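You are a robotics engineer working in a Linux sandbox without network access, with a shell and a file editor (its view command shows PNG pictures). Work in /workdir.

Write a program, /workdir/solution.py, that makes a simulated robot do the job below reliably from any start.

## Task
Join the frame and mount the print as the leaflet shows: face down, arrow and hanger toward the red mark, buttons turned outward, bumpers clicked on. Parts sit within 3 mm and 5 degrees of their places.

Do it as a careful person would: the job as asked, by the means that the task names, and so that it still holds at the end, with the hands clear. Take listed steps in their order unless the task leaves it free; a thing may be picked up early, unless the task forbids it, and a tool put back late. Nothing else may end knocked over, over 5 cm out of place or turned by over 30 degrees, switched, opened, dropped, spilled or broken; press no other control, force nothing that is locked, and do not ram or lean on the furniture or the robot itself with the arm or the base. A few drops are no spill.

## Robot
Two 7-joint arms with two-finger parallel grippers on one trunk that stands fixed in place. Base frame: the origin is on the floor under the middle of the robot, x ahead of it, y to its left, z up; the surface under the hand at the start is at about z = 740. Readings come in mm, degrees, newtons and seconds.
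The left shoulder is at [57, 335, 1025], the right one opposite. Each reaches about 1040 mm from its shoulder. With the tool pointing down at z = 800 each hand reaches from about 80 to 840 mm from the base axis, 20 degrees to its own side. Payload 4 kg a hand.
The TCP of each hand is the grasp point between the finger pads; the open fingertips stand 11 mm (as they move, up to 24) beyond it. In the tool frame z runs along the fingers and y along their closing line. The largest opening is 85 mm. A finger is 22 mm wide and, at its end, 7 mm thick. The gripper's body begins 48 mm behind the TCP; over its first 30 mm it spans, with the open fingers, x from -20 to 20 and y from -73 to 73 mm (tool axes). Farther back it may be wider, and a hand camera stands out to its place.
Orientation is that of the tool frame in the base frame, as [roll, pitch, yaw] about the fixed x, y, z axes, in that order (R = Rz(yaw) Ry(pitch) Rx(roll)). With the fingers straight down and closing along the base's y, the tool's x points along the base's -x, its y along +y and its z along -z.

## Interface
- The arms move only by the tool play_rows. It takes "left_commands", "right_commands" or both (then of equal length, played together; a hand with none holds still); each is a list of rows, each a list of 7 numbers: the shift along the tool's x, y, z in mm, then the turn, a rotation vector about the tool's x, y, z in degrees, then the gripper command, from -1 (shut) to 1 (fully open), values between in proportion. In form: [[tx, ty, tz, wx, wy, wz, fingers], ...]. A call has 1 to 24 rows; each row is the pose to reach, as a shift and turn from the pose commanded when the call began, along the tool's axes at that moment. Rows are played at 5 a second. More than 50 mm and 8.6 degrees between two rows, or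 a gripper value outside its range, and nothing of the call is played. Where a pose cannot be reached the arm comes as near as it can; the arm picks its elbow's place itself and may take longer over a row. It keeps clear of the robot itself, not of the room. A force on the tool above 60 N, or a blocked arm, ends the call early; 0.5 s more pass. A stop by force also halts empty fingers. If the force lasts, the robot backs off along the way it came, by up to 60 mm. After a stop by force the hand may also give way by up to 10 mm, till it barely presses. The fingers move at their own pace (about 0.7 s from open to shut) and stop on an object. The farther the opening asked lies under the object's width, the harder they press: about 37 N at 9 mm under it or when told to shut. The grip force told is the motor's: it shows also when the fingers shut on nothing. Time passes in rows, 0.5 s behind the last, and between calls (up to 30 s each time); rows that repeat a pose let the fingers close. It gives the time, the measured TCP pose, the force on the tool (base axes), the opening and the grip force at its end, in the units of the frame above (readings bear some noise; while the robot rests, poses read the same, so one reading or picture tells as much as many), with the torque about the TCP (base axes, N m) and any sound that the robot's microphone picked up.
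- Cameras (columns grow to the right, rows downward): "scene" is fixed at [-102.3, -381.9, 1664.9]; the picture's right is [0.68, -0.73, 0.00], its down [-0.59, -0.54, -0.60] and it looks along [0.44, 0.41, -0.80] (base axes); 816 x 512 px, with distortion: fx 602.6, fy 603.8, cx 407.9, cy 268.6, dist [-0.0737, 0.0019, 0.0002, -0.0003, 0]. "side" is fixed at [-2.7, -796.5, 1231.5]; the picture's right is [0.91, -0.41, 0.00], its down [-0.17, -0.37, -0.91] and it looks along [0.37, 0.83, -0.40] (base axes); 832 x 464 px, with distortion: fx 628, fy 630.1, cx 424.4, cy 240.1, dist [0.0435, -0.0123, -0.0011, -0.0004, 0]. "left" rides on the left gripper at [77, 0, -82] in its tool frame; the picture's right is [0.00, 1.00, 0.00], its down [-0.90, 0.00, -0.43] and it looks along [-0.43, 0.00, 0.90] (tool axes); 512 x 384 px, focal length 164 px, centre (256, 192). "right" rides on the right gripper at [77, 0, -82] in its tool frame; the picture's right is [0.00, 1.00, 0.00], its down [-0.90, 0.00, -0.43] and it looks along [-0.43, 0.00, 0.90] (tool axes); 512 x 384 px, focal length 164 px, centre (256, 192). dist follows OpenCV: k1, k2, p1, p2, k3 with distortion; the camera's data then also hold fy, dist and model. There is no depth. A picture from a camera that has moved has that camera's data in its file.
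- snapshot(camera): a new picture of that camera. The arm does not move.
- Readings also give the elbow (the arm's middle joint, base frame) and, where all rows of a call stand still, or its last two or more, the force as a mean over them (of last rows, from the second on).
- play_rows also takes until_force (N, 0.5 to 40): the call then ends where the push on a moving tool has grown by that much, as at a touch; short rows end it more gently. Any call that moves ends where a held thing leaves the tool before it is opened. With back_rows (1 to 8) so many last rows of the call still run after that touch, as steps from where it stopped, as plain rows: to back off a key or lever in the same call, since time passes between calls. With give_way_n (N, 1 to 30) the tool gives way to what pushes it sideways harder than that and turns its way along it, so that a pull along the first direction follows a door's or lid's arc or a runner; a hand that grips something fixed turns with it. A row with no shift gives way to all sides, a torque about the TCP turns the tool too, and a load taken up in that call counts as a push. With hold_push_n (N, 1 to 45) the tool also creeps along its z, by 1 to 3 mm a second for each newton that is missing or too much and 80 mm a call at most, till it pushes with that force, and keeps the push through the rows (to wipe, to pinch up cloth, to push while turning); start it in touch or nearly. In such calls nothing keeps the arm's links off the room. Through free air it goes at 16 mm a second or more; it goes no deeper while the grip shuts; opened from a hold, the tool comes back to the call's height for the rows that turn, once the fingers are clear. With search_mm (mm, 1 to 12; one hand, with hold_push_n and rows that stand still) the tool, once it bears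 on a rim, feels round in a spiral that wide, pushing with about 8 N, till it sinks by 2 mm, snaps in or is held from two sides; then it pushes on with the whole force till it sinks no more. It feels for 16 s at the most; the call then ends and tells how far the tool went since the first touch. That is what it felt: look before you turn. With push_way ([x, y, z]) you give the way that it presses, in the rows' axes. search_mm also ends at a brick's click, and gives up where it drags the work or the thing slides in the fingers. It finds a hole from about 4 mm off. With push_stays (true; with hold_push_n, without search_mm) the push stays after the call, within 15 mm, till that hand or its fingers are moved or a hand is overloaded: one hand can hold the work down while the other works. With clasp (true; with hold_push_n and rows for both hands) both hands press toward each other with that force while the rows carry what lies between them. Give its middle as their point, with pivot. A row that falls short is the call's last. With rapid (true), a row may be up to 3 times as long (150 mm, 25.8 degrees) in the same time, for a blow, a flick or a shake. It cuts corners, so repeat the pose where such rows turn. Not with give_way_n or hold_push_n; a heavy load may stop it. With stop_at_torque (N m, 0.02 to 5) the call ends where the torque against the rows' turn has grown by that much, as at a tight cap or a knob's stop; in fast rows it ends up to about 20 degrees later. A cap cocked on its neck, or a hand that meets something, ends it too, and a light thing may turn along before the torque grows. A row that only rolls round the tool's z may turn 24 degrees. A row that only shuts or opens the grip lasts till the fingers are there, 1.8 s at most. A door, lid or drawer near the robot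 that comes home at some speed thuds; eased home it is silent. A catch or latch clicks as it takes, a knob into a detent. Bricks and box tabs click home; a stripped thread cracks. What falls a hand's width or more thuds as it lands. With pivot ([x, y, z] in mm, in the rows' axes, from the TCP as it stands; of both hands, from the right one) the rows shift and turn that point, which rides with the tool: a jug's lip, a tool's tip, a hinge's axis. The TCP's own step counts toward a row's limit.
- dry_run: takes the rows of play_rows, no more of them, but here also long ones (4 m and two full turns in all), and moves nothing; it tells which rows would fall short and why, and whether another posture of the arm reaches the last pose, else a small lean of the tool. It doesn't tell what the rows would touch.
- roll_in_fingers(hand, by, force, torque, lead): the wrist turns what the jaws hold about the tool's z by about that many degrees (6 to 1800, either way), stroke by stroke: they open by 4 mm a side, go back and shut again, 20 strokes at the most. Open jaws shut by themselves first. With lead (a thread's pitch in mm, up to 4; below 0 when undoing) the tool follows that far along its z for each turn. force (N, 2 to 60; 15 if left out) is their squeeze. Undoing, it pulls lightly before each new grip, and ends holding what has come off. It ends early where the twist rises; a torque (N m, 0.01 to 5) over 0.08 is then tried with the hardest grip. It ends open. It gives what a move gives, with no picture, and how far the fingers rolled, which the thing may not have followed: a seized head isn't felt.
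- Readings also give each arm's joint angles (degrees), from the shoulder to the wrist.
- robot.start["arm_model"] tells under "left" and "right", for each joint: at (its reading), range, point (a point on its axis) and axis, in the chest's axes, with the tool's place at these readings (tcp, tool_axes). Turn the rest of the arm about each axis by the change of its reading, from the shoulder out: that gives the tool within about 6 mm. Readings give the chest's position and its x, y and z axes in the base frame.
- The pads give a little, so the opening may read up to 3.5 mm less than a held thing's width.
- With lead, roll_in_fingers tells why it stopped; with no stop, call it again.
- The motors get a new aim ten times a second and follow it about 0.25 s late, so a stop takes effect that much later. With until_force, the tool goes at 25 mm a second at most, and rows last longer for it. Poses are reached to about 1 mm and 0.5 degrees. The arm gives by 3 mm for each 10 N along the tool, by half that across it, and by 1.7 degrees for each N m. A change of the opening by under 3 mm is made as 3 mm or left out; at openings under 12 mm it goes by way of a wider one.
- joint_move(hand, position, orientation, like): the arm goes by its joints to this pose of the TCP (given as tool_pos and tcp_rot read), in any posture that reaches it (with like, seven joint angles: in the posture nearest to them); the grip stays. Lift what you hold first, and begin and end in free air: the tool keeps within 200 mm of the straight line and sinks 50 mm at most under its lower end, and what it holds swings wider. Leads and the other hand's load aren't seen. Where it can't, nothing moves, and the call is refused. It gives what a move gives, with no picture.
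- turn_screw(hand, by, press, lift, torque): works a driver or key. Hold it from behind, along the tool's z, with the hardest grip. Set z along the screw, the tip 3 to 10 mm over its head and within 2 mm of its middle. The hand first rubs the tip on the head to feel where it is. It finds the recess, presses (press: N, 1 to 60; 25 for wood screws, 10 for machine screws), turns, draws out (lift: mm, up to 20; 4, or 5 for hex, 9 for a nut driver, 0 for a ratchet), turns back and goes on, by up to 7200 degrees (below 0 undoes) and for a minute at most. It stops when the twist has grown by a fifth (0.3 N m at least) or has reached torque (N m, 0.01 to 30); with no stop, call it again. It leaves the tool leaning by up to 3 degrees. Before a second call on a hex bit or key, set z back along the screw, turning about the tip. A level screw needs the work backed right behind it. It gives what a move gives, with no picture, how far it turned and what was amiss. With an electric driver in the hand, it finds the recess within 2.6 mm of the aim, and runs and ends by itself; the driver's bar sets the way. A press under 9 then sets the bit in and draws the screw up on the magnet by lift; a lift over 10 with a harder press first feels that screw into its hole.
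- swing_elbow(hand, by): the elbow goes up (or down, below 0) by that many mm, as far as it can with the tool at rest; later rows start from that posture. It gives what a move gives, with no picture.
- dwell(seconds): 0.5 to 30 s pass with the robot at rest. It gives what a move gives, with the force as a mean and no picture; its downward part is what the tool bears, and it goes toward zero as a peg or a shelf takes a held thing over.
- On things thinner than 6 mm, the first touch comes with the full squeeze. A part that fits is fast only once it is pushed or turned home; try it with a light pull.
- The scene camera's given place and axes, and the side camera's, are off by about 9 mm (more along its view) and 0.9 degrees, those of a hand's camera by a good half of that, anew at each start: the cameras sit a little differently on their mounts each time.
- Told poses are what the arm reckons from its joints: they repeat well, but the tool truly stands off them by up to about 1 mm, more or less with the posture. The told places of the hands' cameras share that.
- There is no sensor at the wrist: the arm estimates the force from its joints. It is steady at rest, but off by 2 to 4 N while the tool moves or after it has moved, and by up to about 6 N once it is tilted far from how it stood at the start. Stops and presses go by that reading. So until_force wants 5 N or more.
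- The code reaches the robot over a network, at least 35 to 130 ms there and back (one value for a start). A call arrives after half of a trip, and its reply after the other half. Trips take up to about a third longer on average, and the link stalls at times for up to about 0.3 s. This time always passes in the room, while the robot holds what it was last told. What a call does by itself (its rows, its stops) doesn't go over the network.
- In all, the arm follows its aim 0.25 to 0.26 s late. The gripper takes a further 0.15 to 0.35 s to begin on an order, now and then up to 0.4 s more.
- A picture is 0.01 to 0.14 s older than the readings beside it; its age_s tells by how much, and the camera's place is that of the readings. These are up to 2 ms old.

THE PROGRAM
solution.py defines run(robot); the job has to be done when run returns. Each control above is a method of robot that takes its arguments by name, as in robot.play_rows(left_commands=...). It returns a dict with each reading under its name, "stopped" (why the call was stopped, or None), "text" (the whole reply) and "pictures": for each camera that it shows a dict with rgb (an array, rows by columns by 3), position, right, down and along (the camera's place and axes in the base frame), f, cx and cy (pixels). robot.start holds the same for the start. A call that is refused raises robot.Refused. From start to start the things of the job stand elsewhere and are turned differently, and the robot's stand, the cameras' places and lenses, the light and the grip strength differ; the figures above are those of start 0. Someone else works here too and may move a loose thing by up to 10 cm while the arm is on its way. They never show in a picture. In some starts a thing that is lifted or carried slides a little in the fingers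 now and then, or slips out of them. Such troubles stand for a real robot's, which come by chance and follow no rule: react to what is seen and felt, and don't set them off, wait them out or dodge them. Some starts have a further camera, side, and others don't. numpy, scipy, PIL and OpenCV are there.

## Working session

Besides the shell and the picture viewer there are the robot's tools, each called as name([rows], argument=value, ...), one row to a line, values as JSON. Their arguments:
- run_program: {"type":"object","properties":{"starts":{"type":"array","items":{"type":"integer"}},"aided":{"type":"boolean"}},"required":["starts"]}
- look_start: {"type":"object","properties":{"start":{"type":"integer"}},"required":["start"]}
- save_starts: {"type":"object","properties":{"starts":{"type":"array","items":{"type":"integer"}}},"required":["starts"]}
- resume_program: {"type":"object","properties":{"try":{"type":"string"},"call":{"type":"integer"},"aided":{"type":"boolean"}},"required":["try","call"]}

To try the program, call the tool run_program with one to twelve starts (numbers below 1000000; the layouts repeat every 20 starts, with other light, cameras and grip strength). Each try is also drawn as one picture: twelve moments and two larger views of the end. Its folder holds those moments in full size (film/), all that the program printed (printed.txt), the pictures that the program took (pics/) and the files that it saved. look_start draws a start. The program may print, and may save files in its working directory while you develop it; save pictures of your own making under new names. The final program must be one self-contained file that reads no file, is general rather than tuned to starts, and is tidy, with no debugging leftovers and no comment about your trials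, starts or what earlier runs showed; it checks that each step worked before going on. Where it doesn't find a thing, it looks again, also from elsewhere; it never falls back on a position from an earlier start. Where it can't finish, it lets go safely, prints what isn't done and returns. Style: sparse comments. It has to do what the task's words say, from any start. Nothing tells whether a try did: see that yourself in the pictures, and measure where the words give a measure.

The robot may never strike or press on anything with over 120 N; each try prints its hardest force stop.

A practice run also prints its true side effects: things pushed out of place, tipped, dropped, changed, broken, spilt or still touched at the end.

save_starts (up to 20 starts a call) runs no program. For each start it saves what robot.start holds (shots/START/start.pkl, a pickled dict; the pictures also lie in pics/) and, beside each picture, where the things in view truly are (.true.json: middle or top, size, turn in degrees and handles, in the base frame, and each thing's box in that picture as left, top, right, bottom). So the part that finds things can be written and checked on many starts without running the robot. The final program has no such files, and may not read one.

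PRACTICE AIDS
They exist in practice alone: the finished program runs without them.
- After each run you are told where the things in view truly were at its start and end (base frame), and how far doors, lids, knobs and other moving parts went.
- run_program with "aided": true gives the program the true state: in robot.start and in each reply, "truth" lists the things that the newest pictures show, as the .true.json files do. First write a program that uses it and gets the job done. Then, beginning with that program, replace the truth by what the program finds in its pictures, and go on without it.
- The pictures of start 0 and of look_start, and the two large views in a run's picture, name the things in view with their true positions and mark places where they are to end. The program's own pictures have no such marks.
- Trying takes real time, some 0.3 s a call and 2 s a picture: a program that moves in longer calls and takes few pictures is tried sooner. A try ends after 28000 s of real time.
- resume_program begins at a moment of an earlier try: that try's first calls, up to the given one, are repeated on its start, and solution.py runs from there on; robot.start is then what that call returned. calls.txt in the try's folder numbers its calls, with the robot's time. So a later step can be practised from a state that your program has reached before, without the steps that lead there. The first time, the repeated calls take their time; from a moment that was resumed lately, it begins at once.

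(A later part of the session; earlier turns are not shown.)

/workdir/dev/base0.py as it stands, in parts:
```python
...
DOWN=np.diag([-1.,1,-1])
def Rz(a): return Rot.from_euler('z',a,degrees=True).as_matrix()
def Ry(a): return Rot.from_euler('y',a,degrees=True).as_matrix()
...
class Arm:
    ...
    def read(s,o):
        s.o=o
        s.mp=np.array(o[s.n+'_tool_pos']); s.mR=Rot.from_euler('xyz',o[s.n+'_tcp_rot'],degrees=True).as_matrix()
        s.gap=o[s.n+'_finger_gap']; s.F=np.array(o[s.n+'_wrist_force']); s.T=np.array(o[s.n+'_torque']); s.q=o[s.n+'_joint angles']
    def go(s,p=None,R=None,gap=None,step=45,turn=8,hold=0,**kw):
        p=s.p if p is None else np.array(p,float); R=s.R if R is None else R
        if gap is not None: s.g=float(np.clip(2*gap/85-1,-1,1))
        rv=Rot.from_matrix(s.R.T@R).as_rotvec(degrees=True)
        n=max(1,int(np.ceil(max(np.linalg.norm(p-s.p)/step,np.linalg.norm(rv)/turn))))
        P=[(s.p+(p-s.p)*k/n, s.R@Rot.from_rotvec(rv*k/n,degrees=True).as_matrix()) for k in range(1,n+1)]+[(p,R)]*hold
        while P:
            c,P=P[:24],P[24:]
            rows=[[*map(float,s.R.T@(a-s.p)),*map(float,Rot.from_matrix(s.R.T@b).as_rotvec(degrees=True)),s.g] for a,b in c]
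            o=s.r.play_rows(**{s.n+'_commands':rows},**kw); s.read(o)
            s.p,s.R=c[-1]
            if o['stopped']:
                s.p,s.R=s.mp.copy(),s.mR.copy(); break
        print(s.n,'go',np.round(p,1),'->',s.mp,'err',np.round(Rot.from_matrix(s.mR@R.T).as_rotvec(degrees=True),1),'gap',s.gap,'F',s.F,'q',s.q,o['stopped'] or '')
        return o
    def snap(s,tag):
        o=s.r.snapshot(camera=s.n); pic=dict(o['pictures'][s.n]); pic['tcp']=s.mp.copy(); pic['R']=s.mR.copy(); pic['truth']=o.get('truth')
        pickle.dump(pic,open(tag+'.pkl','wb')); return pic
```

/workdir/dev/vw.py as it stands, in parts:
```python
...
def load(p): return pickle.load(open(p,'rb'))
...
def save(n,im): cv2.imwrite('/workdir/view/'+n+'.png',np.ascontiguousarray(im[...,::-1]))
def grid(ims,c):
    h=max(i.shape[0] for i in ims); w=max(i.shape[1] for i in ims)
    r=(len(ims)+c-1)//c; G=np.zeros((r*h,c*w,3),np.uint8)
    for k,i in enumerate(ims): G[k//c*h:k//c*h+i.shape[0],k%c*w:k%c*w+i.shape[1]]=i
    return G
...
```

View /workdir/view/a.png

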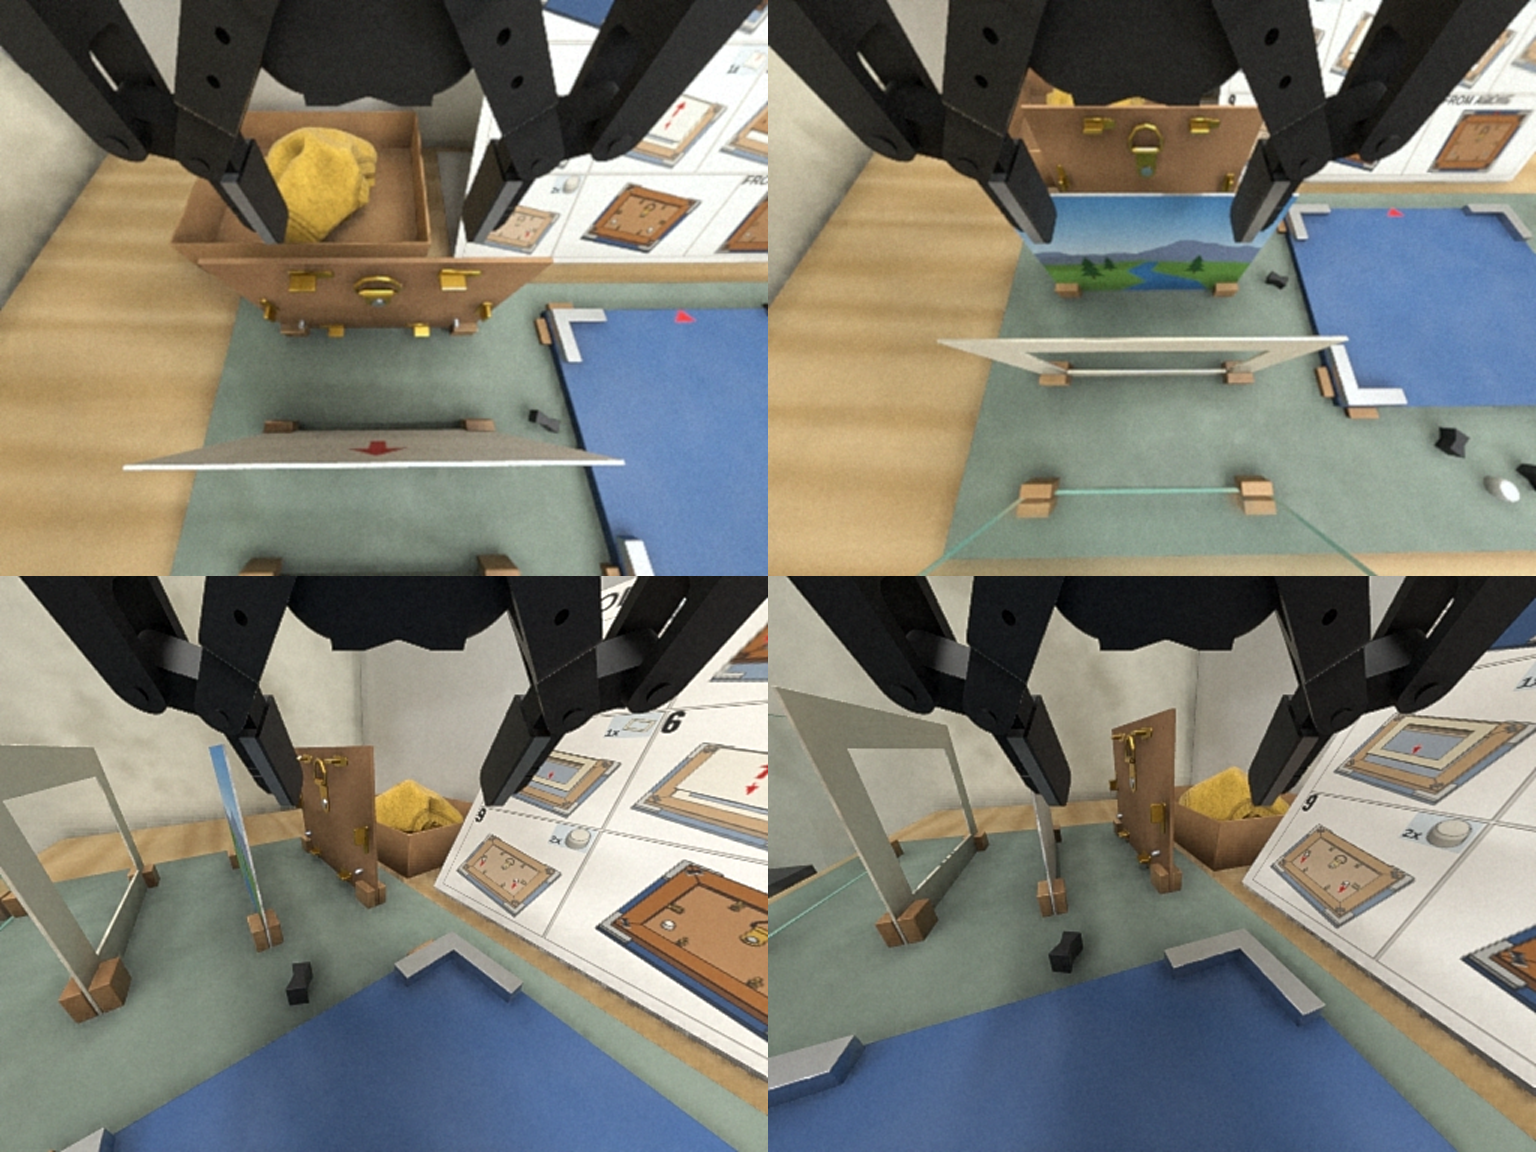

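View /workdir/view/b.png

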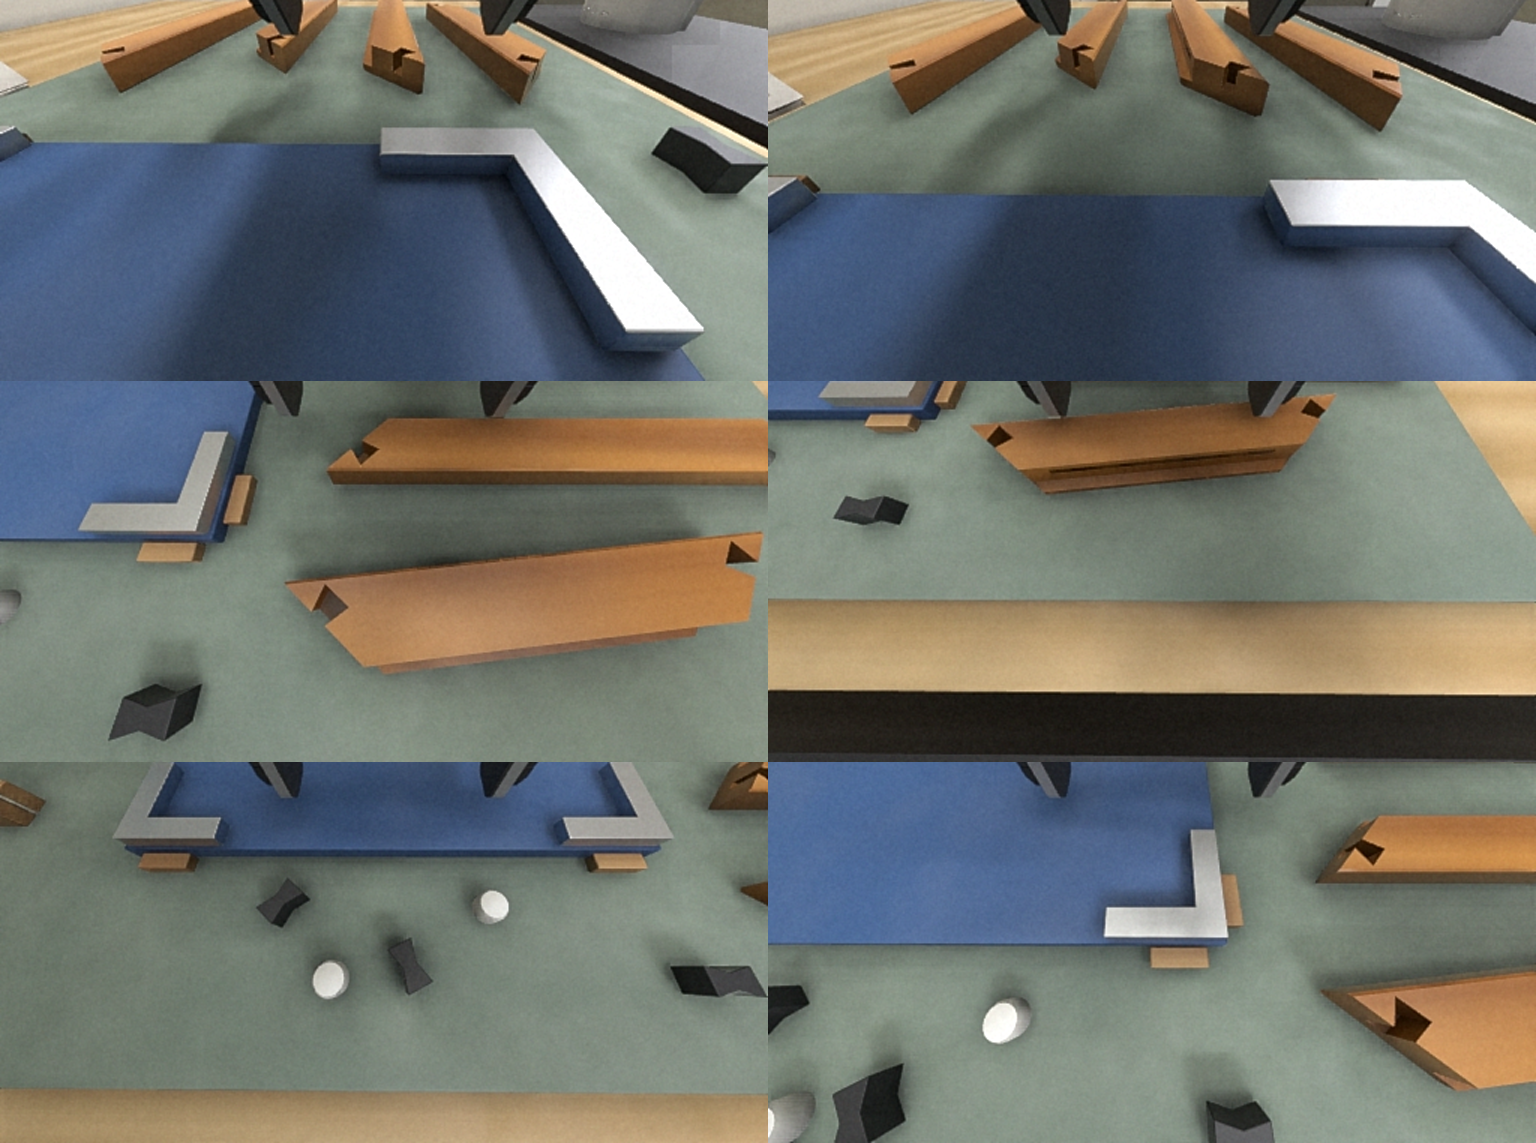

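```bash
cd /workdir; sed -i "s/^        print(s.n,'go'/        log(s.n,'go'/" dev/base0.py; cat >> dev/base0.py <<'E'
def log(*a):
    with open('log.txt','a') as f: print(*a,file=f)
E
cat dev/base0.py > solution.py; cat >> solution.py <<'E'
def run(robot):
    L=Arm(robot,'left'); R=Arm(robot,'right')
    L.go([400,450,1080],DOWN)
    J=np.array([417,50,0.])
    k=0
    for yaw,z,off in ((0,960,40),(0,870,60),(90,870,60),(90,960,40),(180,960,40),(180,870,60),(250,900,40)):
        Rl=Rz(yaw)@DOWN
        if abs(yaw-(0 if k==0 else last))>100: R.go(None,Rz((yaw+last)/2)@DOWN)
        last=yaw
        R.go(J+Rz(yaw)@[off,0,z],Rl,hold=1); R.snap(f'c{k}'); k+=1
    R.go([417,50,900],Rz(120)@DOWN)
    R.go([417,50,900],Rz(0)@DOWN)
    # servo test
    for tgt in ([400,20,850],[402,21,850],[402,21,830]):
        tgt=np.array(tgt,float); R.go(tgt)
        for i in range(4): R.go(R.p+tgt-R.mp)
    # touch test
    for gap in (0,30):
        R.go([417,50,800],gap=gap,hold=3)
        o=R.go([417,50,770],step=3,until_force=5); log(o['text'])
        o=robot.dwell(seconds=0.5); R.read(o); log(R.mp,R.F)
        R.go(R.p+[0,0,0.0]); R.go(R.p+[0,0,1.0]); R.go(R.p+[0,0,1.0]); R.go(R.p+[0,0,1.0])
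    R.go([400,-50,1000],Rz(90)@DOWN)
    # left camera looks at the right gripper
    Rl=Rz(-90)@Ry(-64)@DOWN
    L.go([400,300,1050],Rz(-45)@Ry(-30)@DOWN)
    L.go([400,70,1090],Rl)
    R.go(None,Rz(90)@DOWN,gap=0,hold=3); L.snap('g0')
    R.go(None,None,gap=30,hold=3); L.snap('g1')
    R.go(None,Rz(0)@DOWN,gap=0,hold=3); L.snap('g2')
    log(R.mp,R.mR)
E
```

```text
(no output)
```

run_program(starts=[0])

```text
start 0: the program ran to its end; ended at 77 s after 55 calls; force stops 1, the hardest at 69 N; side effects: none; picture: runs/004_start0/film.png
truly, at the start (base frame, mm): long moulding middle [515.0, -250.0, 761.0], turned -90.0 degrees; long moulding middle [355.0, -250.0, 761.0], turned -90.0 degrees; short moulding middle [435.0, -250.0, 761.0], turned -90.0 degrees; short moulding middle [285.0, -215.0, 761.0], turned 96.0 degrees; butterfly key middle [283.0, 99.0, 758.0], turned -40.0 degrees; butterfly key middle [429.0, 209.0, 758.0], turned -117.0 degrees; butterfly key middle [257.0, 43.0, 758.0], turned 26.0 degrees; butterfly key middle [252.0, -80.0, 758.0], turned -90.0 degrees; acrylic sheet middle [252.0, 345.0, 817.0], turned -90.0 degrees; large window mount middle [338.0, 345.0, 817.0], turned -90.0 degrees; river print middle [423.0, 345.0, 817.0], turned 90.0 degrees; buttoned back middle [507.0, 345.0, 817.0], turned -90.0 degrees; wall bumper middle [252.0, 75.0, 757.0], turned -90.0 degrees; wall bumper middle [282.0, 4.0, 757.0], turned -77.0 degrees; upper right frame button middle [504.0, 303.0, 871.0], turned to -0.0 degrees (shut 90.0, open 0.0); upper left frame button middle [504.0, 383.0, 871.0], turned to -0.0 degrees (shut 90.0, open 0.0)
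truly, at the end (base frame, mm): long moulding middle [515.0, -250.0, 761.0], turned -90.0 degrees; long moulding middle [355.0, -250.0, 761.0], turned -90.0 degrees; short moulding middle [435.0, -250.0, 761.0], turned -90.0 degrees; short moulding middle [285.0, -215.0, 761.0], turned 96.0 degrees; butterfly key middle [283.0, 99.0, 758.0], turned -40.0 degrees; butterfly key middle [429.0, 209.0, 758.0], turned -117.0 degrees; butterfly key middle [257.0, 43.0, 758.0], turned 26.0 degrees; butterfly key middle [252.0, -80.0, 758.0], turned -90.0 degrees; acrylic sheet middle [252.0, 345.0, 817.0], turned -90.0 degrees; large window mount middle [337.0, 345.0, 817.0], turned -90.0 degrees; river print middle [423.0, 345.0, 817.0], turned 90.0 degrees; buttoned back middle [507.0, 345.0, 817.0], turned -90.0 degrees; wall bumper middle [252.0, 75.0, 757.0], turned -90.0 degrees; wall bumper middle [282.0, 4.0, 757.0], turned -77.0 degrees; joining jig middle [417.0, 50.0, 761.0], turned -90.0 degrees; joining board middle [387.0, 50.0, 755.0], turned -90.0 degrees
truly, parts that move: upper right frame button turns from 90 (shut) to 0 (open) degrees: -0 at the start, -0 to -0 on the way, -0 at the end; upper left frame button turns from 90 (shut) to 0 (open) degrees: -0 at the start, -0 to -0 on the way, -0 at the end; right frame button turns from 90 (shut) to 0 (open) degrees: 0 at the start, 0 to 0 on the way, 0 at the end
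```

```bash
cd /workdir/dev; cut -c1-260 ../runs/004_start0/log.txt | grep -v -E "^(left_|chest|right_elbow|right_joint)"; python3 -c "
from vw import *
d='../runs/004_start0/'
save('a',grid([load(d+f'{k}.pkl')['rgb'][::-1,::-1] for k in ('c0','c1','c2','c3','c5','c6','g0','g1','g2')],3))
"
```

```text
left go [ 400.  450. 1080.] -> [ 400.   449.8 1080.4] err [-0.2 -0.2 -0.1] gap 85.2 F [ 0.2 -1.2  1.1] q [-76.3, 23.3, -80.8, 91.3, 22.9, 84.9, 174.3] 
right go [457.  50. 960.] -> [456.6  49.9 959.6] err [ 0.  -0.1  0. ] gap 85.2 F [1.2 1.2 0.7] q [23.1, 42.6, -41.4, 70.1, 27.4, 76.9, 117.1] 
right go [477.  50. 870.] -> [476.8  49.9 869.2] err [ 0.  -0.1  0. ] gap 85.2 F [1.2 0.2 0.1] q [22.9, 49.4, -38.6, 74.6, 31.2, 66.4, 116.0] 
right go [417. 110. 870.] -> [417.  109.7 869.3] err [-0.1  0.1 -0.3] gap 85.2 F [0.5 0.5 0.1] q [20.3, 74.9, -91.7, 73.2, 75.9, 96.0, 175.2] 
right go [417.  90. 960.] -> [417.3  89.2 959.9] err [-0.   0.1  0. ] gap 85.2 F [3.6 0.7 0. ] q [21.0, 74.5, -108.7, 69.2, 81.2, 112.5, 175.4] 
right go [377.  50. 960.] -> [415.5  89.2 959.8] err [ -0.1   0.1 -89. ] gap 85.2 F [0.6 1.5 0.3] q [22.6, 77.8, -114.8, 69.5, 86.4, 117.2, 175.3] 
right go [357.  50. 870.] -> [415.4 109.  869.2] err [ -0.1   0.1 -89. ] gap 85.2 F [-0.6  0.6 -0.3] q [21.0, 79.9, -100.2, 73.7, 82.9, 102.5, 174.7] 
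right go [403.3  12.4 900. ] -> [414.5 108.7 870.3] err [-1.000e-01  0.000e+00 -1.575e+02] gap 85.2 F [ 1.4 -0.8  0.5] q [21.9, 83.6, -106.7, 74.0, 88.2, 107.7, 175.4] 
right go [417.  50. 900.] -> [416.7  67.8 869.6] err [ 1.000e-01  1.000e-01 -1.576e+02] gap 85.2 F [1.2 0.9 1. ] q [14.1, 70.5, -87.3, 81.2, 70.4, 90.4, 47.5] 
right go [417.  50. 900.] -> [416.5  68.1 870. ] err [ 0.000e+00 -1.000e-01 -1.577e+02] gap 85.2 F [2.4 0.5 2.1] q [15.9, 60.0, -70.5, 81.1, 56.6, 78.0, -65.9] 
right go [400.  20. 850.] -> [421.  102.5 820.2] err [ 0.000e+00 -1.000e-01 -1.576e+02] gap 85.2 F [1.  2.1 0.3] q [20.9, 65.6, -67.1, 77.0, 60.1, 75.5, -66.5] 
right go [379.  -62.5 879.8] -> [408.3 186.4 849.3] err [-1.000e-01 -3.000e-01 -1.576e+02] gap 85.2 F [ 0.5  1.4 -0.1] q [33.5, 67.6, -66.4, 58.7, 58.5, 83.4, -63.1] 
right go [ 370.7 -228.9  880.5] -> [362.8 329.6 853.4] err [   0.5    1.  -158.3] gap 84.8 F [10.6 -5.6  4. ] q [64.9, 79.5, -58.8, 2.2, 58.4, 98.6, -45.1] 
right go [ 407.9 -538.5  877.1] -> [362.2 331.5 853.4] err [   0.8    1.2 -158.6] gap 84.5 F [12.2 -3.7  3.8] q [65.6, 79.9, -58.6, 0.5, 58.5, 98.9, -44.7] 
right go [ 445.7 -850.   873.7] -> [362.1 333.4 853.3] err [   0.8    1.7 -158.7] gap 84.5 F [13.5 -4.2  2.8] q [65.2, 79.7, -58.7, 1.6, 58.3, 98.2, -45.3] 
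right go [402.  21. 850.] -> [ 727.2 -458.9  827.8] err [  13.4   -6.2 -152.5] gap 85.2 F [ 4.5 -6.8  7.4] q [-33.5, 68.6, -64.0, 60.9, 64.2, 70.6, 6.0] stopped in row 20 (right hand): the force on the tool passed its limit at 69 N (the readings are from after
right go [402.  21. 850.] -> [402.9  55.  904.4] err [ 3.1  7.2 -0.9] gap 85.2 F [2.3 0.  0.1] q [15.5, 50.9, -66.0, 86.3, 50.9, 73.1, -62.0] 
right go [401.1 -13.  795.6] -> [394.5  23.7 848.9] err [ 3.4  7.3 -0.7] gap 85.2 F [1.  1.3 0. ] q [12.0, 52.7, -63.9, 96.5, 55.4, 64.3, -66.4] 
right go [408.6 -15.7 796.7] -> [403.1  20.9 848.9] err [ 3.3  7.4 -0.9] gap 85.2 F [2.3 0.8 2.3] q [11.3, 53.0, -63.7, 95.7, 55.2, 64.6, -65.0] 
right go [407.5 -15.6 797.8] -> [401.3  20.8 849.7] err [ 3.2  7.3 -0.8] gap 85.2 F [1.6 1.  2.6] q [11.4, 52.8, -63.7, 95.9, 55.1, 64.6, -65.2] 
right go [402.  21. 830.] -> [399.6  55.3 884.9] err [ 3.2  7.3 -0.9] gap 85.2 F [2.1 0.7 1.8] q [15.6, 52.2, -65.4, 88.3, 52.4, 70.8, -63.7] 
right go [404.4 -13.3 775.1] -> [394.5  24.4 828.4] err [ 3.3  7.4 -0.8] gap 85.2 F [1.6 1.  0.8] q [12.7, 54.4, -62.3, 97.5, 57.4, 62.3, -67.9] 
right go [411.9 -16.7 776.7] -> [403.   21.  828.4] err [ 3.3  7.4 -0.8] gap 85.2 F [ 1.4 -0.3  0.5] q [11.9, 54.7, -62.2, 96.7, 57.3, 62.6, -66.5] 
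right go [410.9 -16.7 778.3] -> [401.9  20.5 830.4] err [ 3.2  7.3 -0.8] gap 85.2 F [1.6 0.9 1.4] q [11.9, 54.4, -62.4, 96.9, 57.1, 62.7, -66.6] 
right go [411.  -16.2 777.9] -> [402.1  21.5 829.9] err [ 3.2  7.3 -0.8] gap 85.2 F [1.5 0.6 0.6] q [12.1, 54.5, -62.3, 96.7, 57.1, 62.7, -66.5] 
right go [417.  50. 800.] -> [411.1  86.1 854.5] err [ 3.5  7.3 -0.8] gap 0.0 F [2.7 1.  1.8] q [20.0, 56.6, -62.2, 83.6, 54.7, 69.7, -63.7] 
right go [417.  50. 770.] -> [407.8  87.3 824.7] err [ 3.4  7.3 -0.8] gap 0.0 F [1.4 1.7 0.2] q [20.9, 58.4, -59.9, 85.5, 56.5, 66.2, -65.6] 
time_s: 46.2
right_tool_pos: [407.8, 87.3, 824.7]
right_tcp_rot: [179.6, -3.4, 25.9]
right_wrist_force: [1.4, 1.7, 0.2]
right_torque: [-0.25, 0.23, 0.06]
right_finger_gap: 0.0
right_gripper_force: 29.3
right joints allow a turn about the tool's z of: [190.0, -250.0]
stops so far: 1, the hardest at 69 N
[407.9  87.4 825.2] [1.5 1.7 0.2]
right go [417.  50. 770.] -> [407.9  87.4 825.1] err [ 3.5  7.3 -0.8] gap 0.0 F [1.5 1.6 0.1] q [20.9, 58.4, -59.9, 85.5, 56.5, 66.2, -65.6] 
right go [417.  50. 771.] -> [407.9  87.3 826.2] err [ 3.5  7.3 -0.8] gap 0.0 F [1.6 1.4 0.7] q [20.9, 58.3, -60.0, 85.5, 56.4, 66.3, -65.5] 
right go [417.  50. 772.] -> [407.9  87.4 827.2] err [ 3.5  7.3 -0.8] gap 0.0 F [1.2 1.5 0.1] q [20.9, 58.2, -60.0, 85.4, 56.3, 66.4, -65.4] 
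right go [417.  50. 773.] -> [408.1  87.4 828.3] err [ 3.5  7.3 -0.8] gap 0.0 F [1.3 1.6 0.7] q [20.9, 58.1, -60.1, 85.3, 56.2, 66.5, -65.3] 
right go [417.  50. 800.] -> [411.3  85.6 854.6] err [ 3.5  7.3 -0.8] gap 30.0 F [-0.5  0.   1.3] q [19.9, 56.7, -62.4, 83.7, 54.9, 69.9, -63.8] 
right go [417.  50. 770.] -> [407.2  87.9 824.9] err [ 3.5  7.3 -0.8] gap 30.0 F [1.  0.6 0.6] q [20.9, 58.5, -60.2, 85.5, 56.7, 66.4, -65.7] 
time_s: 54.2
right_tool_pos: [407.2, 87.9, 824.9]
right_tcp_rot: [179.7, -3.4, 25.9]
right_wrist_force: [1.0, 0.6, 0.6]
right_torque: [-0.09, 0.05, -0.08]
right_finger_gap: 30.0
right_gripper_force: 0.2
right joints allow a turn about the tool's z of: [190.0, -250.0]
stops so far: 1, the hardest at 69 N
[407.4  87.9 825.4] [1.1 0.7 0.6]
right go [417.  50. 770.] -> [407.4  87.9 825.3] err [ 3.5  7.3 -0.8] gap 30.0 F [1.1 0.7 0.6] q [20.9, 58.5, -60.2, 85.5, 56.7, 66.4, -65.7] 
right go [417.  50. 771.] -> [407.5  87.9 826.3] err [ 3.5  7.3 -0.8] gap 30.0 F [1.2 1.6 0.2] q [20.9, 58.4, -60.2, 85.5, 56.6, 66.5, -65.7] 
right go [417.  50. 772.] -> [407.3  88.  827.5] err [ 3.5  7.3 -0.8] gap 30.0 F [1.1 1.2 0.7] q [20.9, 58.3, -60.3, 85.4, 56.5, 66.6, -65.6] 
right go [417.  50. 773.] -> [407.8  87.7 828.4] err [ 3.5  7.3 -0.8] gap 30.0 F [1.6 1.1 0.4] q [20.8, 58.2, -60.3, 85.3, 56.4, 66.7, -65.5] 
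right go [ 400.  -50. 1000.] -> [ 418.6  -25.  1049.5] err [ 3.3  7.4 -0.4] gap 30.0 F [ 2.2  1.9 -0.9] q [8.8, 32.9, -48.8, 72.4, 16.2, 86.5, -144.7] 
left go [ 400.  300. 1050.] -> [ 399.6  299.4 1050.9] err [ 0.   0.1 -0.1] gap 85.2 F [ 1.8 -0.2  0.7] q [-81.9, 50.4, -121.5, 118.0, 43.2, 63.4, 175.6] 
left go [ 400.   70. 1090.] -> [ 399.7   70.  1089.7] err [ 0.2 -0.2 -0.2] gap 85.2 F [-0.7 -0.5  0.8] q [-25.9, 97.9, -146.7, 116.0, 73.4, 80.0, 175.6] 
right go [ 400.  -50. 1000.] -> [ 418.6  -25.  1049.5] err [ 3.3  7.4 -0.4] gap 0.0 F [ 2.6  1.5 -0.6] q [8.8, 32.9, -48.8, 72.4, 16.2, 86.5, -144.7] 
right go [ 400.  -50. 1000.] -> [ 418.6  -25.  1049.5] err [ 3.3  7.4 -0.4] gap 30.0 F [ 2.6  1.5 -0.5] q [8.8, 32.9, -48.8, 72.4, 16.2, 86.5, -144.7] 
right go [ 400.  -50. 1000.] -> [ 418.3  -25.2 1049.6] err [ 3.4  7.3 -0.7] gap 0.0 F [1.2 1.9 1.1] q [76.0, 50.3, 95.4, 75.6, -54.7, 110.8, -175.4] 
[ 418.3  -25.2 1049.6] [[-0.99185667  0.01624663 -0.12631858]
 [ 0.0086558   0.99813606  0.060411  ]
 [ 0.12706461  0.05882566 -0.99014854]]
```

View /workdir/view/a.png

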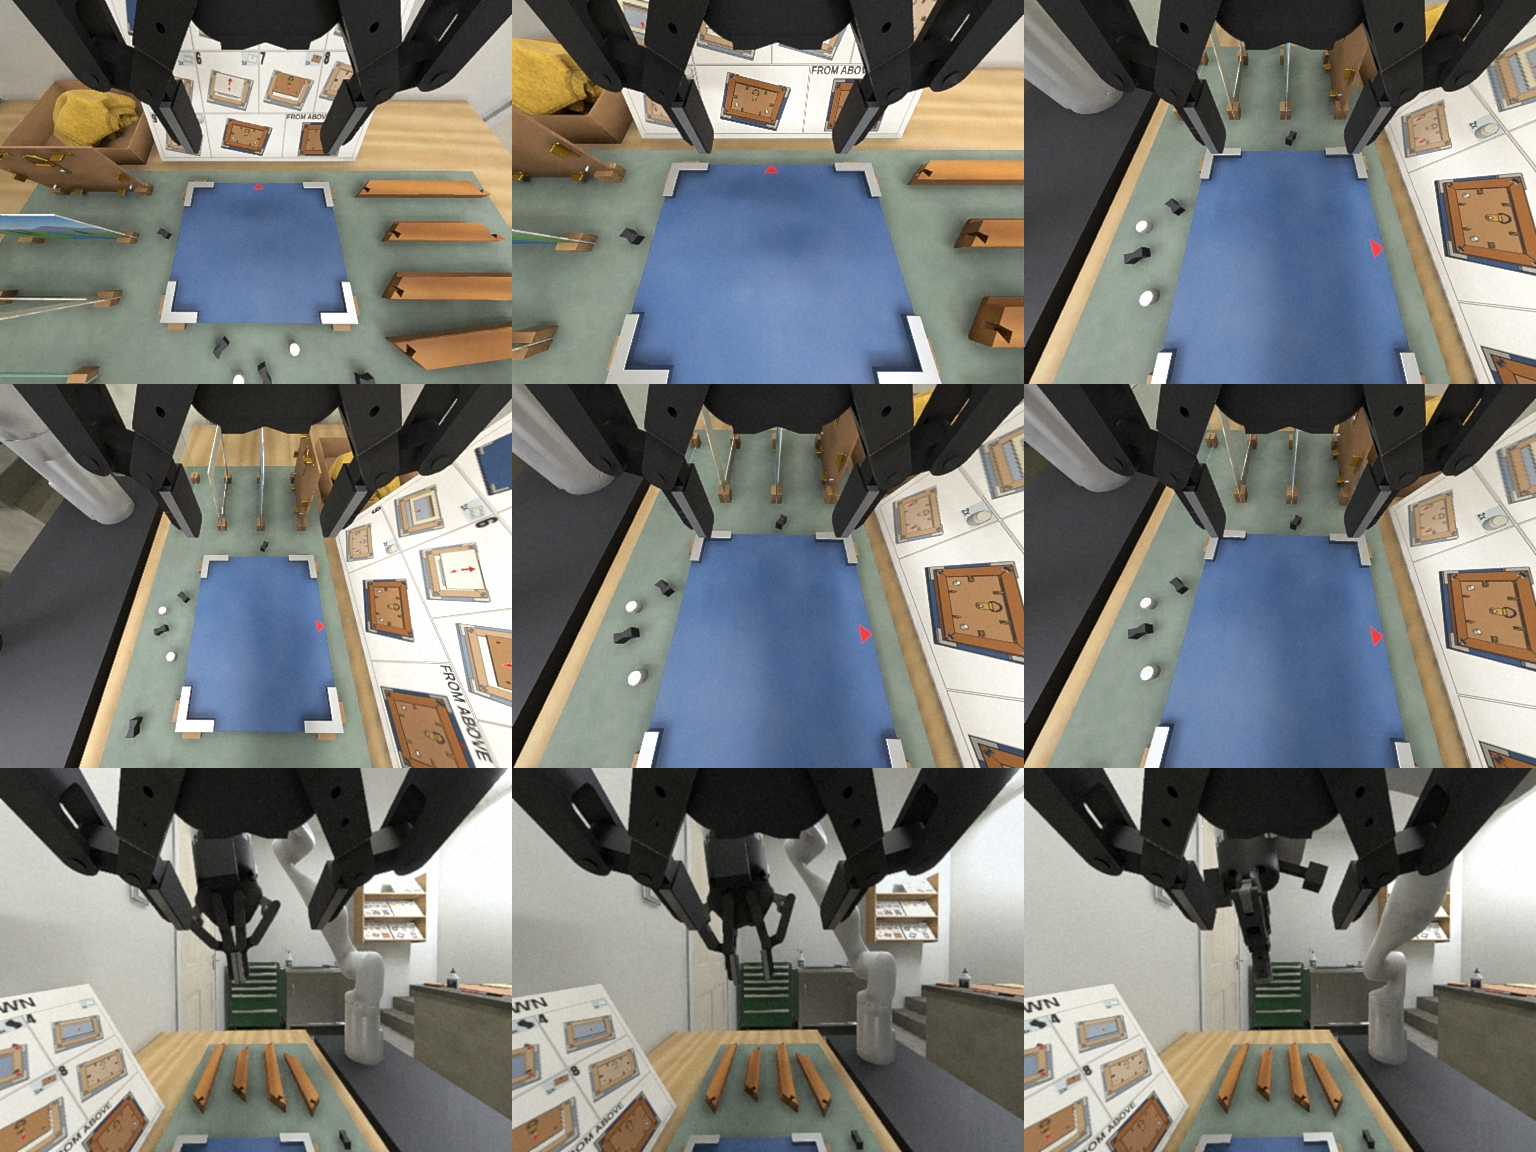

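```bash
cd /workdir; cat > dev/base0.py <<'E'
import numpy as np, cv2, pickle, time
from scipy.spatial.transform import Rotation as Rot
DOWN=np.diag([-1.,1,-1])
def turn(v): return Rot.from_rotvec(v,degrees=True).as_matrix()
def rotvec(R): return Rot.from_matrix(R).as_rotvec(degrees=True)
def Rz(a): return turn([0,0,a])
def wrap(a,period=360.): return (a+period/2)%period-period/2
def axes(q): return turn([q[4],q[5],0])@Rz(q[3])@DOWN
def log(*a):
    with open('log.txt','a') as f: print(*a,file=f)
np.set_printoptions(precision=2,suppress=True,linewidth=200)
class Arm:
    def __init__(s,robot,name):
        s.r=robot; s.n=name; s.aim=np.zeros(6); s.read(robot.start); s.aim=s.pose.copy(); s.g=2*min(85,s.gap)/85-1
    def read(s,o):
        s.o=o
        s.mR=Rot.from_euler('xyz',o[s.n+'_tcp_rot'],degrees=True).as_matrix()
        z=s.mR[:,2]; ax=np.cross([0,0,-1.],z); lean=ax/max(np.linalg.norm(ax),1e-9)*np.degrees(np.arctan2(np.linalg.norm(ax),-z[2]))
        yaw=rotvec(turn(lean).T@s.mR@DOWN)[2]
        s.pose=np.r_[o[s.n+'_tool_pos'],s.aim[3]+wrap(yaw-s.aim[3]),lean[:2]]
        s.gap=o[s.n+'_finger_gap']; s.F=np.array(o[s.n+'_wrist_force']); s.T=np.array(o[s.n+'_torque']); s.q=o[s.n+'_joint angles']
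    def go(s,p=None,yaw=None,lean=None,gap=None,step=45,rate=8,hold=0,**kw):
        goal=s.aim.copy()
        if p is not None: goal[:3]=p
        if yaw is not None: goal[3]=yaw
        if lean is not None: goal[4:]=lean
        if gap is not None: s.g=float(np.clip(2*gap/85-1,-1,1))
        d=goal-s.aim
        n=max(1,int(np.ceil(max(np.linalg.norm(d[:3])/step,(abs(d[3])+np.linalg.norm(d[4:]))/rate))))
        P=[s.aim+d*k/n for k in range(1,n+1)]+[goal]*hold
        while P:
            c,P=P[:20],P[20:]; R=axes(s.aim)
            rows=[[*map(float,R.T@(q[:3]-s.aim[:3])),*map(float,rotvec(R.T@axes(q))),s.g] for q in c]
            o=s.r.play_rows(**{s.n+'_commands':rows},**kw); s.read(o)
            s.aim=c[-1].copy()
            off=np.linalg.norm(s.pose[:3]-s.aim[:3])>4+.4*np.linalg.norm(s.F) or np.abs(s.pose[3:]-s.aim[3:]).max()>3
            if o['stopped'] or off or kw.get('hold_push_n'):
                s.aim=s.pose.copy()
                if off and not o['stopped'] and not kw: log(o['text']); raise RuntimeError('fell short')
                break
        log(s.n[0],goal,'err',s.pose-goal,'gap',s.gap,'F',s.F,'q',np.round(s.q).astype(int),o['stopped'] or '')
        return o
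    def settle(s,p,yaw=None,lean=(0,0),tol=.25,n=4):
        yaw=s.aim[3] if yaw is None else yaw
        s.go(p,yaw,lean)
        for i in range(n):
            if np.linalg.norm(s.pose[:3]-p)<tol: break
            s.aim=s.pose.copy(); s.go(p,yaw,lean)
    def snap(s,tag):
        o=s.r.snapshot(camera=s.n); pic=dict(o['pictures'][s.n]); s.read(o); pic['pose']=s.pose.copy(); pic['R']=s.mR.copy(); pic['gap']=s.gap; pic['truth']=o.get('truth')
        pickle.dump(pic,open(tag+'.pkl','wb')); return pic
E
cat dev/base0.py > solution.py; cat >> solution.py <<'E'
def run(robot):
    import os; log(os.getcwd(), os.path.exists('/workdir/dev/base0.py'))
    L=Arm(robot,'left'); R=Arm(robot,'right')
    L.go([400,450,1080],10,(0,0))
    J=np.array([417,50,0.])
    k=0
    for yaw,z,off in ((0,960,30),(0,860,20),(-90,860,0),(-90,960,30),(-180,960,30),(-180,860,20),(-250,900,10)):
        R.go(J+Rz(yaw)@[off,0,z],yaw,(0,0),hold=1); R.snap(f'c{k}'); k+=1
    R.go([417,50,900],-90)
    for tgt in ([400,20,850],[402,21,850],[402,21,830],[450,-30,830]):
        R.settle(np.array(tgt,float),tol=.1)
    for gap in (0,30):
        R.go([417,50,800],gap=gap,hold=3)
        o=R.go([417,50,770],step=2,until_force=5)
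        o=robot.dwell(seconds=0.5); R.read(o); log(R.pose,R.F)
        for d in (0,1,1,1): R.go(R.aim[:3]+[0,0,d])
    R.go([400,-50,1000],-90)
    L.go([400,300,1050],90)
    L.go([400,130,1060],90,(-64,0))
    R.go(gap=0,hold=3); L.snap('g0')
    R.go(gap=30,hold=3); L.snap('g1')
    R.go(gap=85,hold=3); L.snap('g2')
    R.go(yaw=0,gap=0,hold=3); L.snap('g3')
E
```

```text
(no output)
```

run_program(starts=[0])

```text
start 0: the program crashed; ended at 4 s after 3 calls; force stops 0; side effects: none; picture: runs/005_start0/film.png
truly, at the start (base frame, mm): long moulding middle [515.0, -250.0, 761.0], turned -90.0 degrees; long moulding middle [355.0, -250.0, 761.0], turned -90.0 degrees; short moulding middle [435.0, -250.0, 761.0], turned -90.0 degrees; short moulding middle [285.0, -215.0, 761.0], turned 96.0 degrees; butterfly key middle [283.0, 99.0, 758.0], turned -40.0 degrees; butterfly key middle [429.0, 209.0, 758.0], turned -117.0 degrees; butterfly key middle [257.0, 43.0, 758.0], turned 26.0 degrees; butterfly key middle [252.0, -80.0, 758.0], turned -90.0 degrees; acrylic sheet middle [252.0, 345.0, 817.0], turned -90.0 degrees; large window mount middle [338.0, 345.0, 817.0], turned -90.0 degrees; river print middle [423.0, 345.0, 817.0], turned 90.0 degrees; buttoned back middle [507.0, 345.0, 817.0], turned -90.0 degrees; wall bumper middle [252.0, 75.0, 757.0], turned -90.0 degrees; wall bumper middle [282.0, 4.0, 757.0], turned -77.0 degrees; upper right frame button middle [504.0, 303.0, 871.0], turned to -0.0 degrees (shut 90.0, open 0.0); upper left frame button middle [504.0, 383.0, 871.0], turned to -0.0 degrees (shut 90.0, open 0.0)
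truly, at the end (base frame, mm): long moulding middle [515.0, -250.0, 761.0], turned -90.0 degrees; long moulding middle [355.0, -250.0, 761.0], turned -90.0 degrees; short moulding middle [435.0, -250.0, 761.0], turned -90.0 degrees; short moulding middle [285.0, -215.0, 761.0], turned 96.0 degrees; butterfly key middle [283.0, 99.0, 758.0], turned -40.0 degrees; butterfly key middle [429.0, 209.0, 758.0], turned -117.0 degrees; butterfly key middle [257.0, 43.0, 758.0], turned 26.0 degrees; butterfly key middle [252.0, -80.0, 758.0], turned -90.0 degrees; acrylic sheet middle [252.0, 345.0, 817.0], turned -90.0 degrees; large window mount middle [338.0, 345.0, 817.0], turned -90.0 degrees; river print middle [423.0, 345.0, 817.0], turned 90.0 degrees; buttoned back middle [507.0, 345.0, 817.0], turned -90.0 degrees; wall bumper middle [252.0, 75.0, 757.0], turned -90.0 degrees; wall bumper middle [282.0, 4.0, 757.0], turned -77.0 degrees; joining jig middle [417.0, 50.0, 761.0], turned -90.0 degrees; joining board middle [387.0, 50.0, 755.0], turned -90.0 degrees
truly, parts that move: upper right frame button turns from 90 (shut) to 0 (open) degrees: -0 at the start, -0 to -0 on the way, -0 at the end; upper left frame button turns from 90 (shut) to 0 (open) degrees: -0 at the start, -0 to -0 on the way, -0 at the end
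Traceback (most recent call last):
  File "solution.py", line 59, in run
    R.go(J+Rz(yaw)@[off,0,z],yaw,(0,0),hold=1); R.snap(f'c{k}'); k+=1
                                                ~~~~~~^^^^^^^^^
  File "solution.py", line 50, in snap
    o=s.r.snapshot(camera=s.n); pic=dict(o['pictures'][s.n]); s.read(o); pic['pose']=s.pose.copy(); pic['R']=s.mR.copy(); pic['gap']=s.gap; pic['truth']=o.get('truth')
                                                              ~~~~~~^^^
  File "solution.py", line 17, in read
    s.mR=Rot.from_euler('xyz',o[s.n+'_tcp_rot'],degrees=True).as_matrix()
                              ~^^^^^^^^^^^^^^^^
KeyError: 'right_tcp_rot'
```

```bash
cd /workdir/dev; cut -c1-230 ../runs/005_start0/log.txt | sed 's/  */ /g'; python3 -c "
from vw import *
d='../runs/005_start0/'
save('a',grid([load(d+f'{k}.pkl')['rgb'] for k in ('g0','g1','g2','g3')],2))
"
```

```text
/workdir/runs/005_start0 True
l [ 400. 450. 1080. 10. 0. 0.] err [-0.6 0.4 0.7 -0.1 -0.3 -0.05] gap 85.2 F [ 0.3 -0.6 1.1] q [-69 15 -62 91 13 82 176] 
r [447. 50. 960. 0. 0. 0.] err [ 0.2 0.2 0. 0. 0. -0.1] gap 85.2 F [1. 1.4 0.3] q [ 23 42 -42 72 27 76 116] Traceback (most recent call last):
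  File "<string>", line 4, in <module>
    save('a',grid([load(d+f'{k}.pkl')['rgb'] for k in ('g0','g1','g2','g3')],2))
                   ~~~~^^^^^^^^^^^^^^
  File "/workdir/dev/vw.py", line 2, in load
    def load(p): return pickle.load(open(p,'rb'))
                                    ~~~~^^^^^^^^
FileNotFoundError: [Errno 2] No such file or directory: '../runs/005_start0/g0.pkl'
```

```bash
cd /workdir; sed -i "s/pic=dict(o\['pictures'\]\[s.n\]); s.read(o);/pic=dict(o['pictures'][s.n]);/" dev/base0.py solution.py
```

```text
(no output)
```

run_program(starts=[0])

```text
start 0: the program ran to its end; ended at 71 s after 61 calls; force stops 0; side effects: none; picture: runs/006_start0/film.png
truly, at the start (base frame, mm): long moulding middle [515.0, -250.0, 761.0], turned -90.0 degrees; long moulding middle [355.0, -250.0, 761.0], turned -90.0 degrees; short moulding middle [435.0, -250.0, 761.0], turned -90.0 degrees; short moulding middle [285.0, -215.0, 761.0], turned 96.0 degrees; butterfly key middle [283.0, 99.0, 758.0], turned -40.0 degrees; butterfly key middle [429.0, 209.0, 758.0], turned -117.0 degrees; butterfly key middle [257.0, 43.0, 758.0], turned 26.0 degrees; butterfly key middle [252.0, -80.0, 758.0], turned -90.0 degrees; acrylic sheet middle [252.0, 345.0, 817.0], turned -90.0 degrees; large window mount middle [338.0, 345.0, 817.0], turned -90.0 degrees; river print middle [423.0, 345.0, 817.0], turned 90.0 degrees; buttoned back middle [507.0, 345.0, 817.0], turned -90.0 degrees; wall bumper middle [252.0, 75.0, 757.0], turned -90.0 degrees; wall bumper middle [282.0, 4.0, 757.0], turned -77.0 degrees; upper right frame button middle [504.0, 303.0, 871.0], turned to -0.0 degrees (shut 90.0, open 0.0); upper left frame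 button middle [504.0, 383.0, 871.0], turned to -0.0 degrees (shut 90.0, open 0.0)
truly, at the end (base frame, mm): long moulding middle [515.0, -250.0, 761.0], turned -90.0 degrees; long moulding middle [355.0, -250.0, 761.0], turned -90.0 degrees; short moulding middle [435.0, -250.0, 761.0], turned -90.0 degrees; short moulding middle [285.0, -215.0, 761.0], turned 96.0 degrees; butterfly key middle [283.0, 99.0, 758.0], turned -40.0 degrees; butterfly key middle [429.0, 209.0, 758.0], turned -117.0 degrees; butterfly key middle [257.0, 43.0, 758.0], turned 26.0 degrees; butterfly key middle [252.0, -80.0, 758.0], turned -90.0 degrees; acrylic sheet middle [252.0, 345.0, 817.0], turned -90.0 degrees; large window mount middle [338.0, 345.0, 817.0], turned -90.0 degrees; river print middle [423.0, 345.0, 817.0], turned 90.0 degrees; buttoned back middle [507.0, 345.0, 817.0], turned -90.0 degrees; wall bumper middle [252.0, 75.0, 757.0], turned -90.0 degrees; wall bumper middle [282.0, 4.0, 757.0], turned -77.0 degrees; joining jig middle [417.0, 50.0, 761.0], turned -90.0 degrees; joining board middle [387.0, 50.0, 755.0], turned -90.0 degrees
truly, parts that move: upper right frame button turns from 90 (shut) to 0 (open) degrees: -0 at the start, -0 to -0 on the way, -0 at the end; upper left frame button turns from 90 (shut) to 0 (open) degrees: -0 at the start, -0 to -0 on the way, -0 at the end
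```

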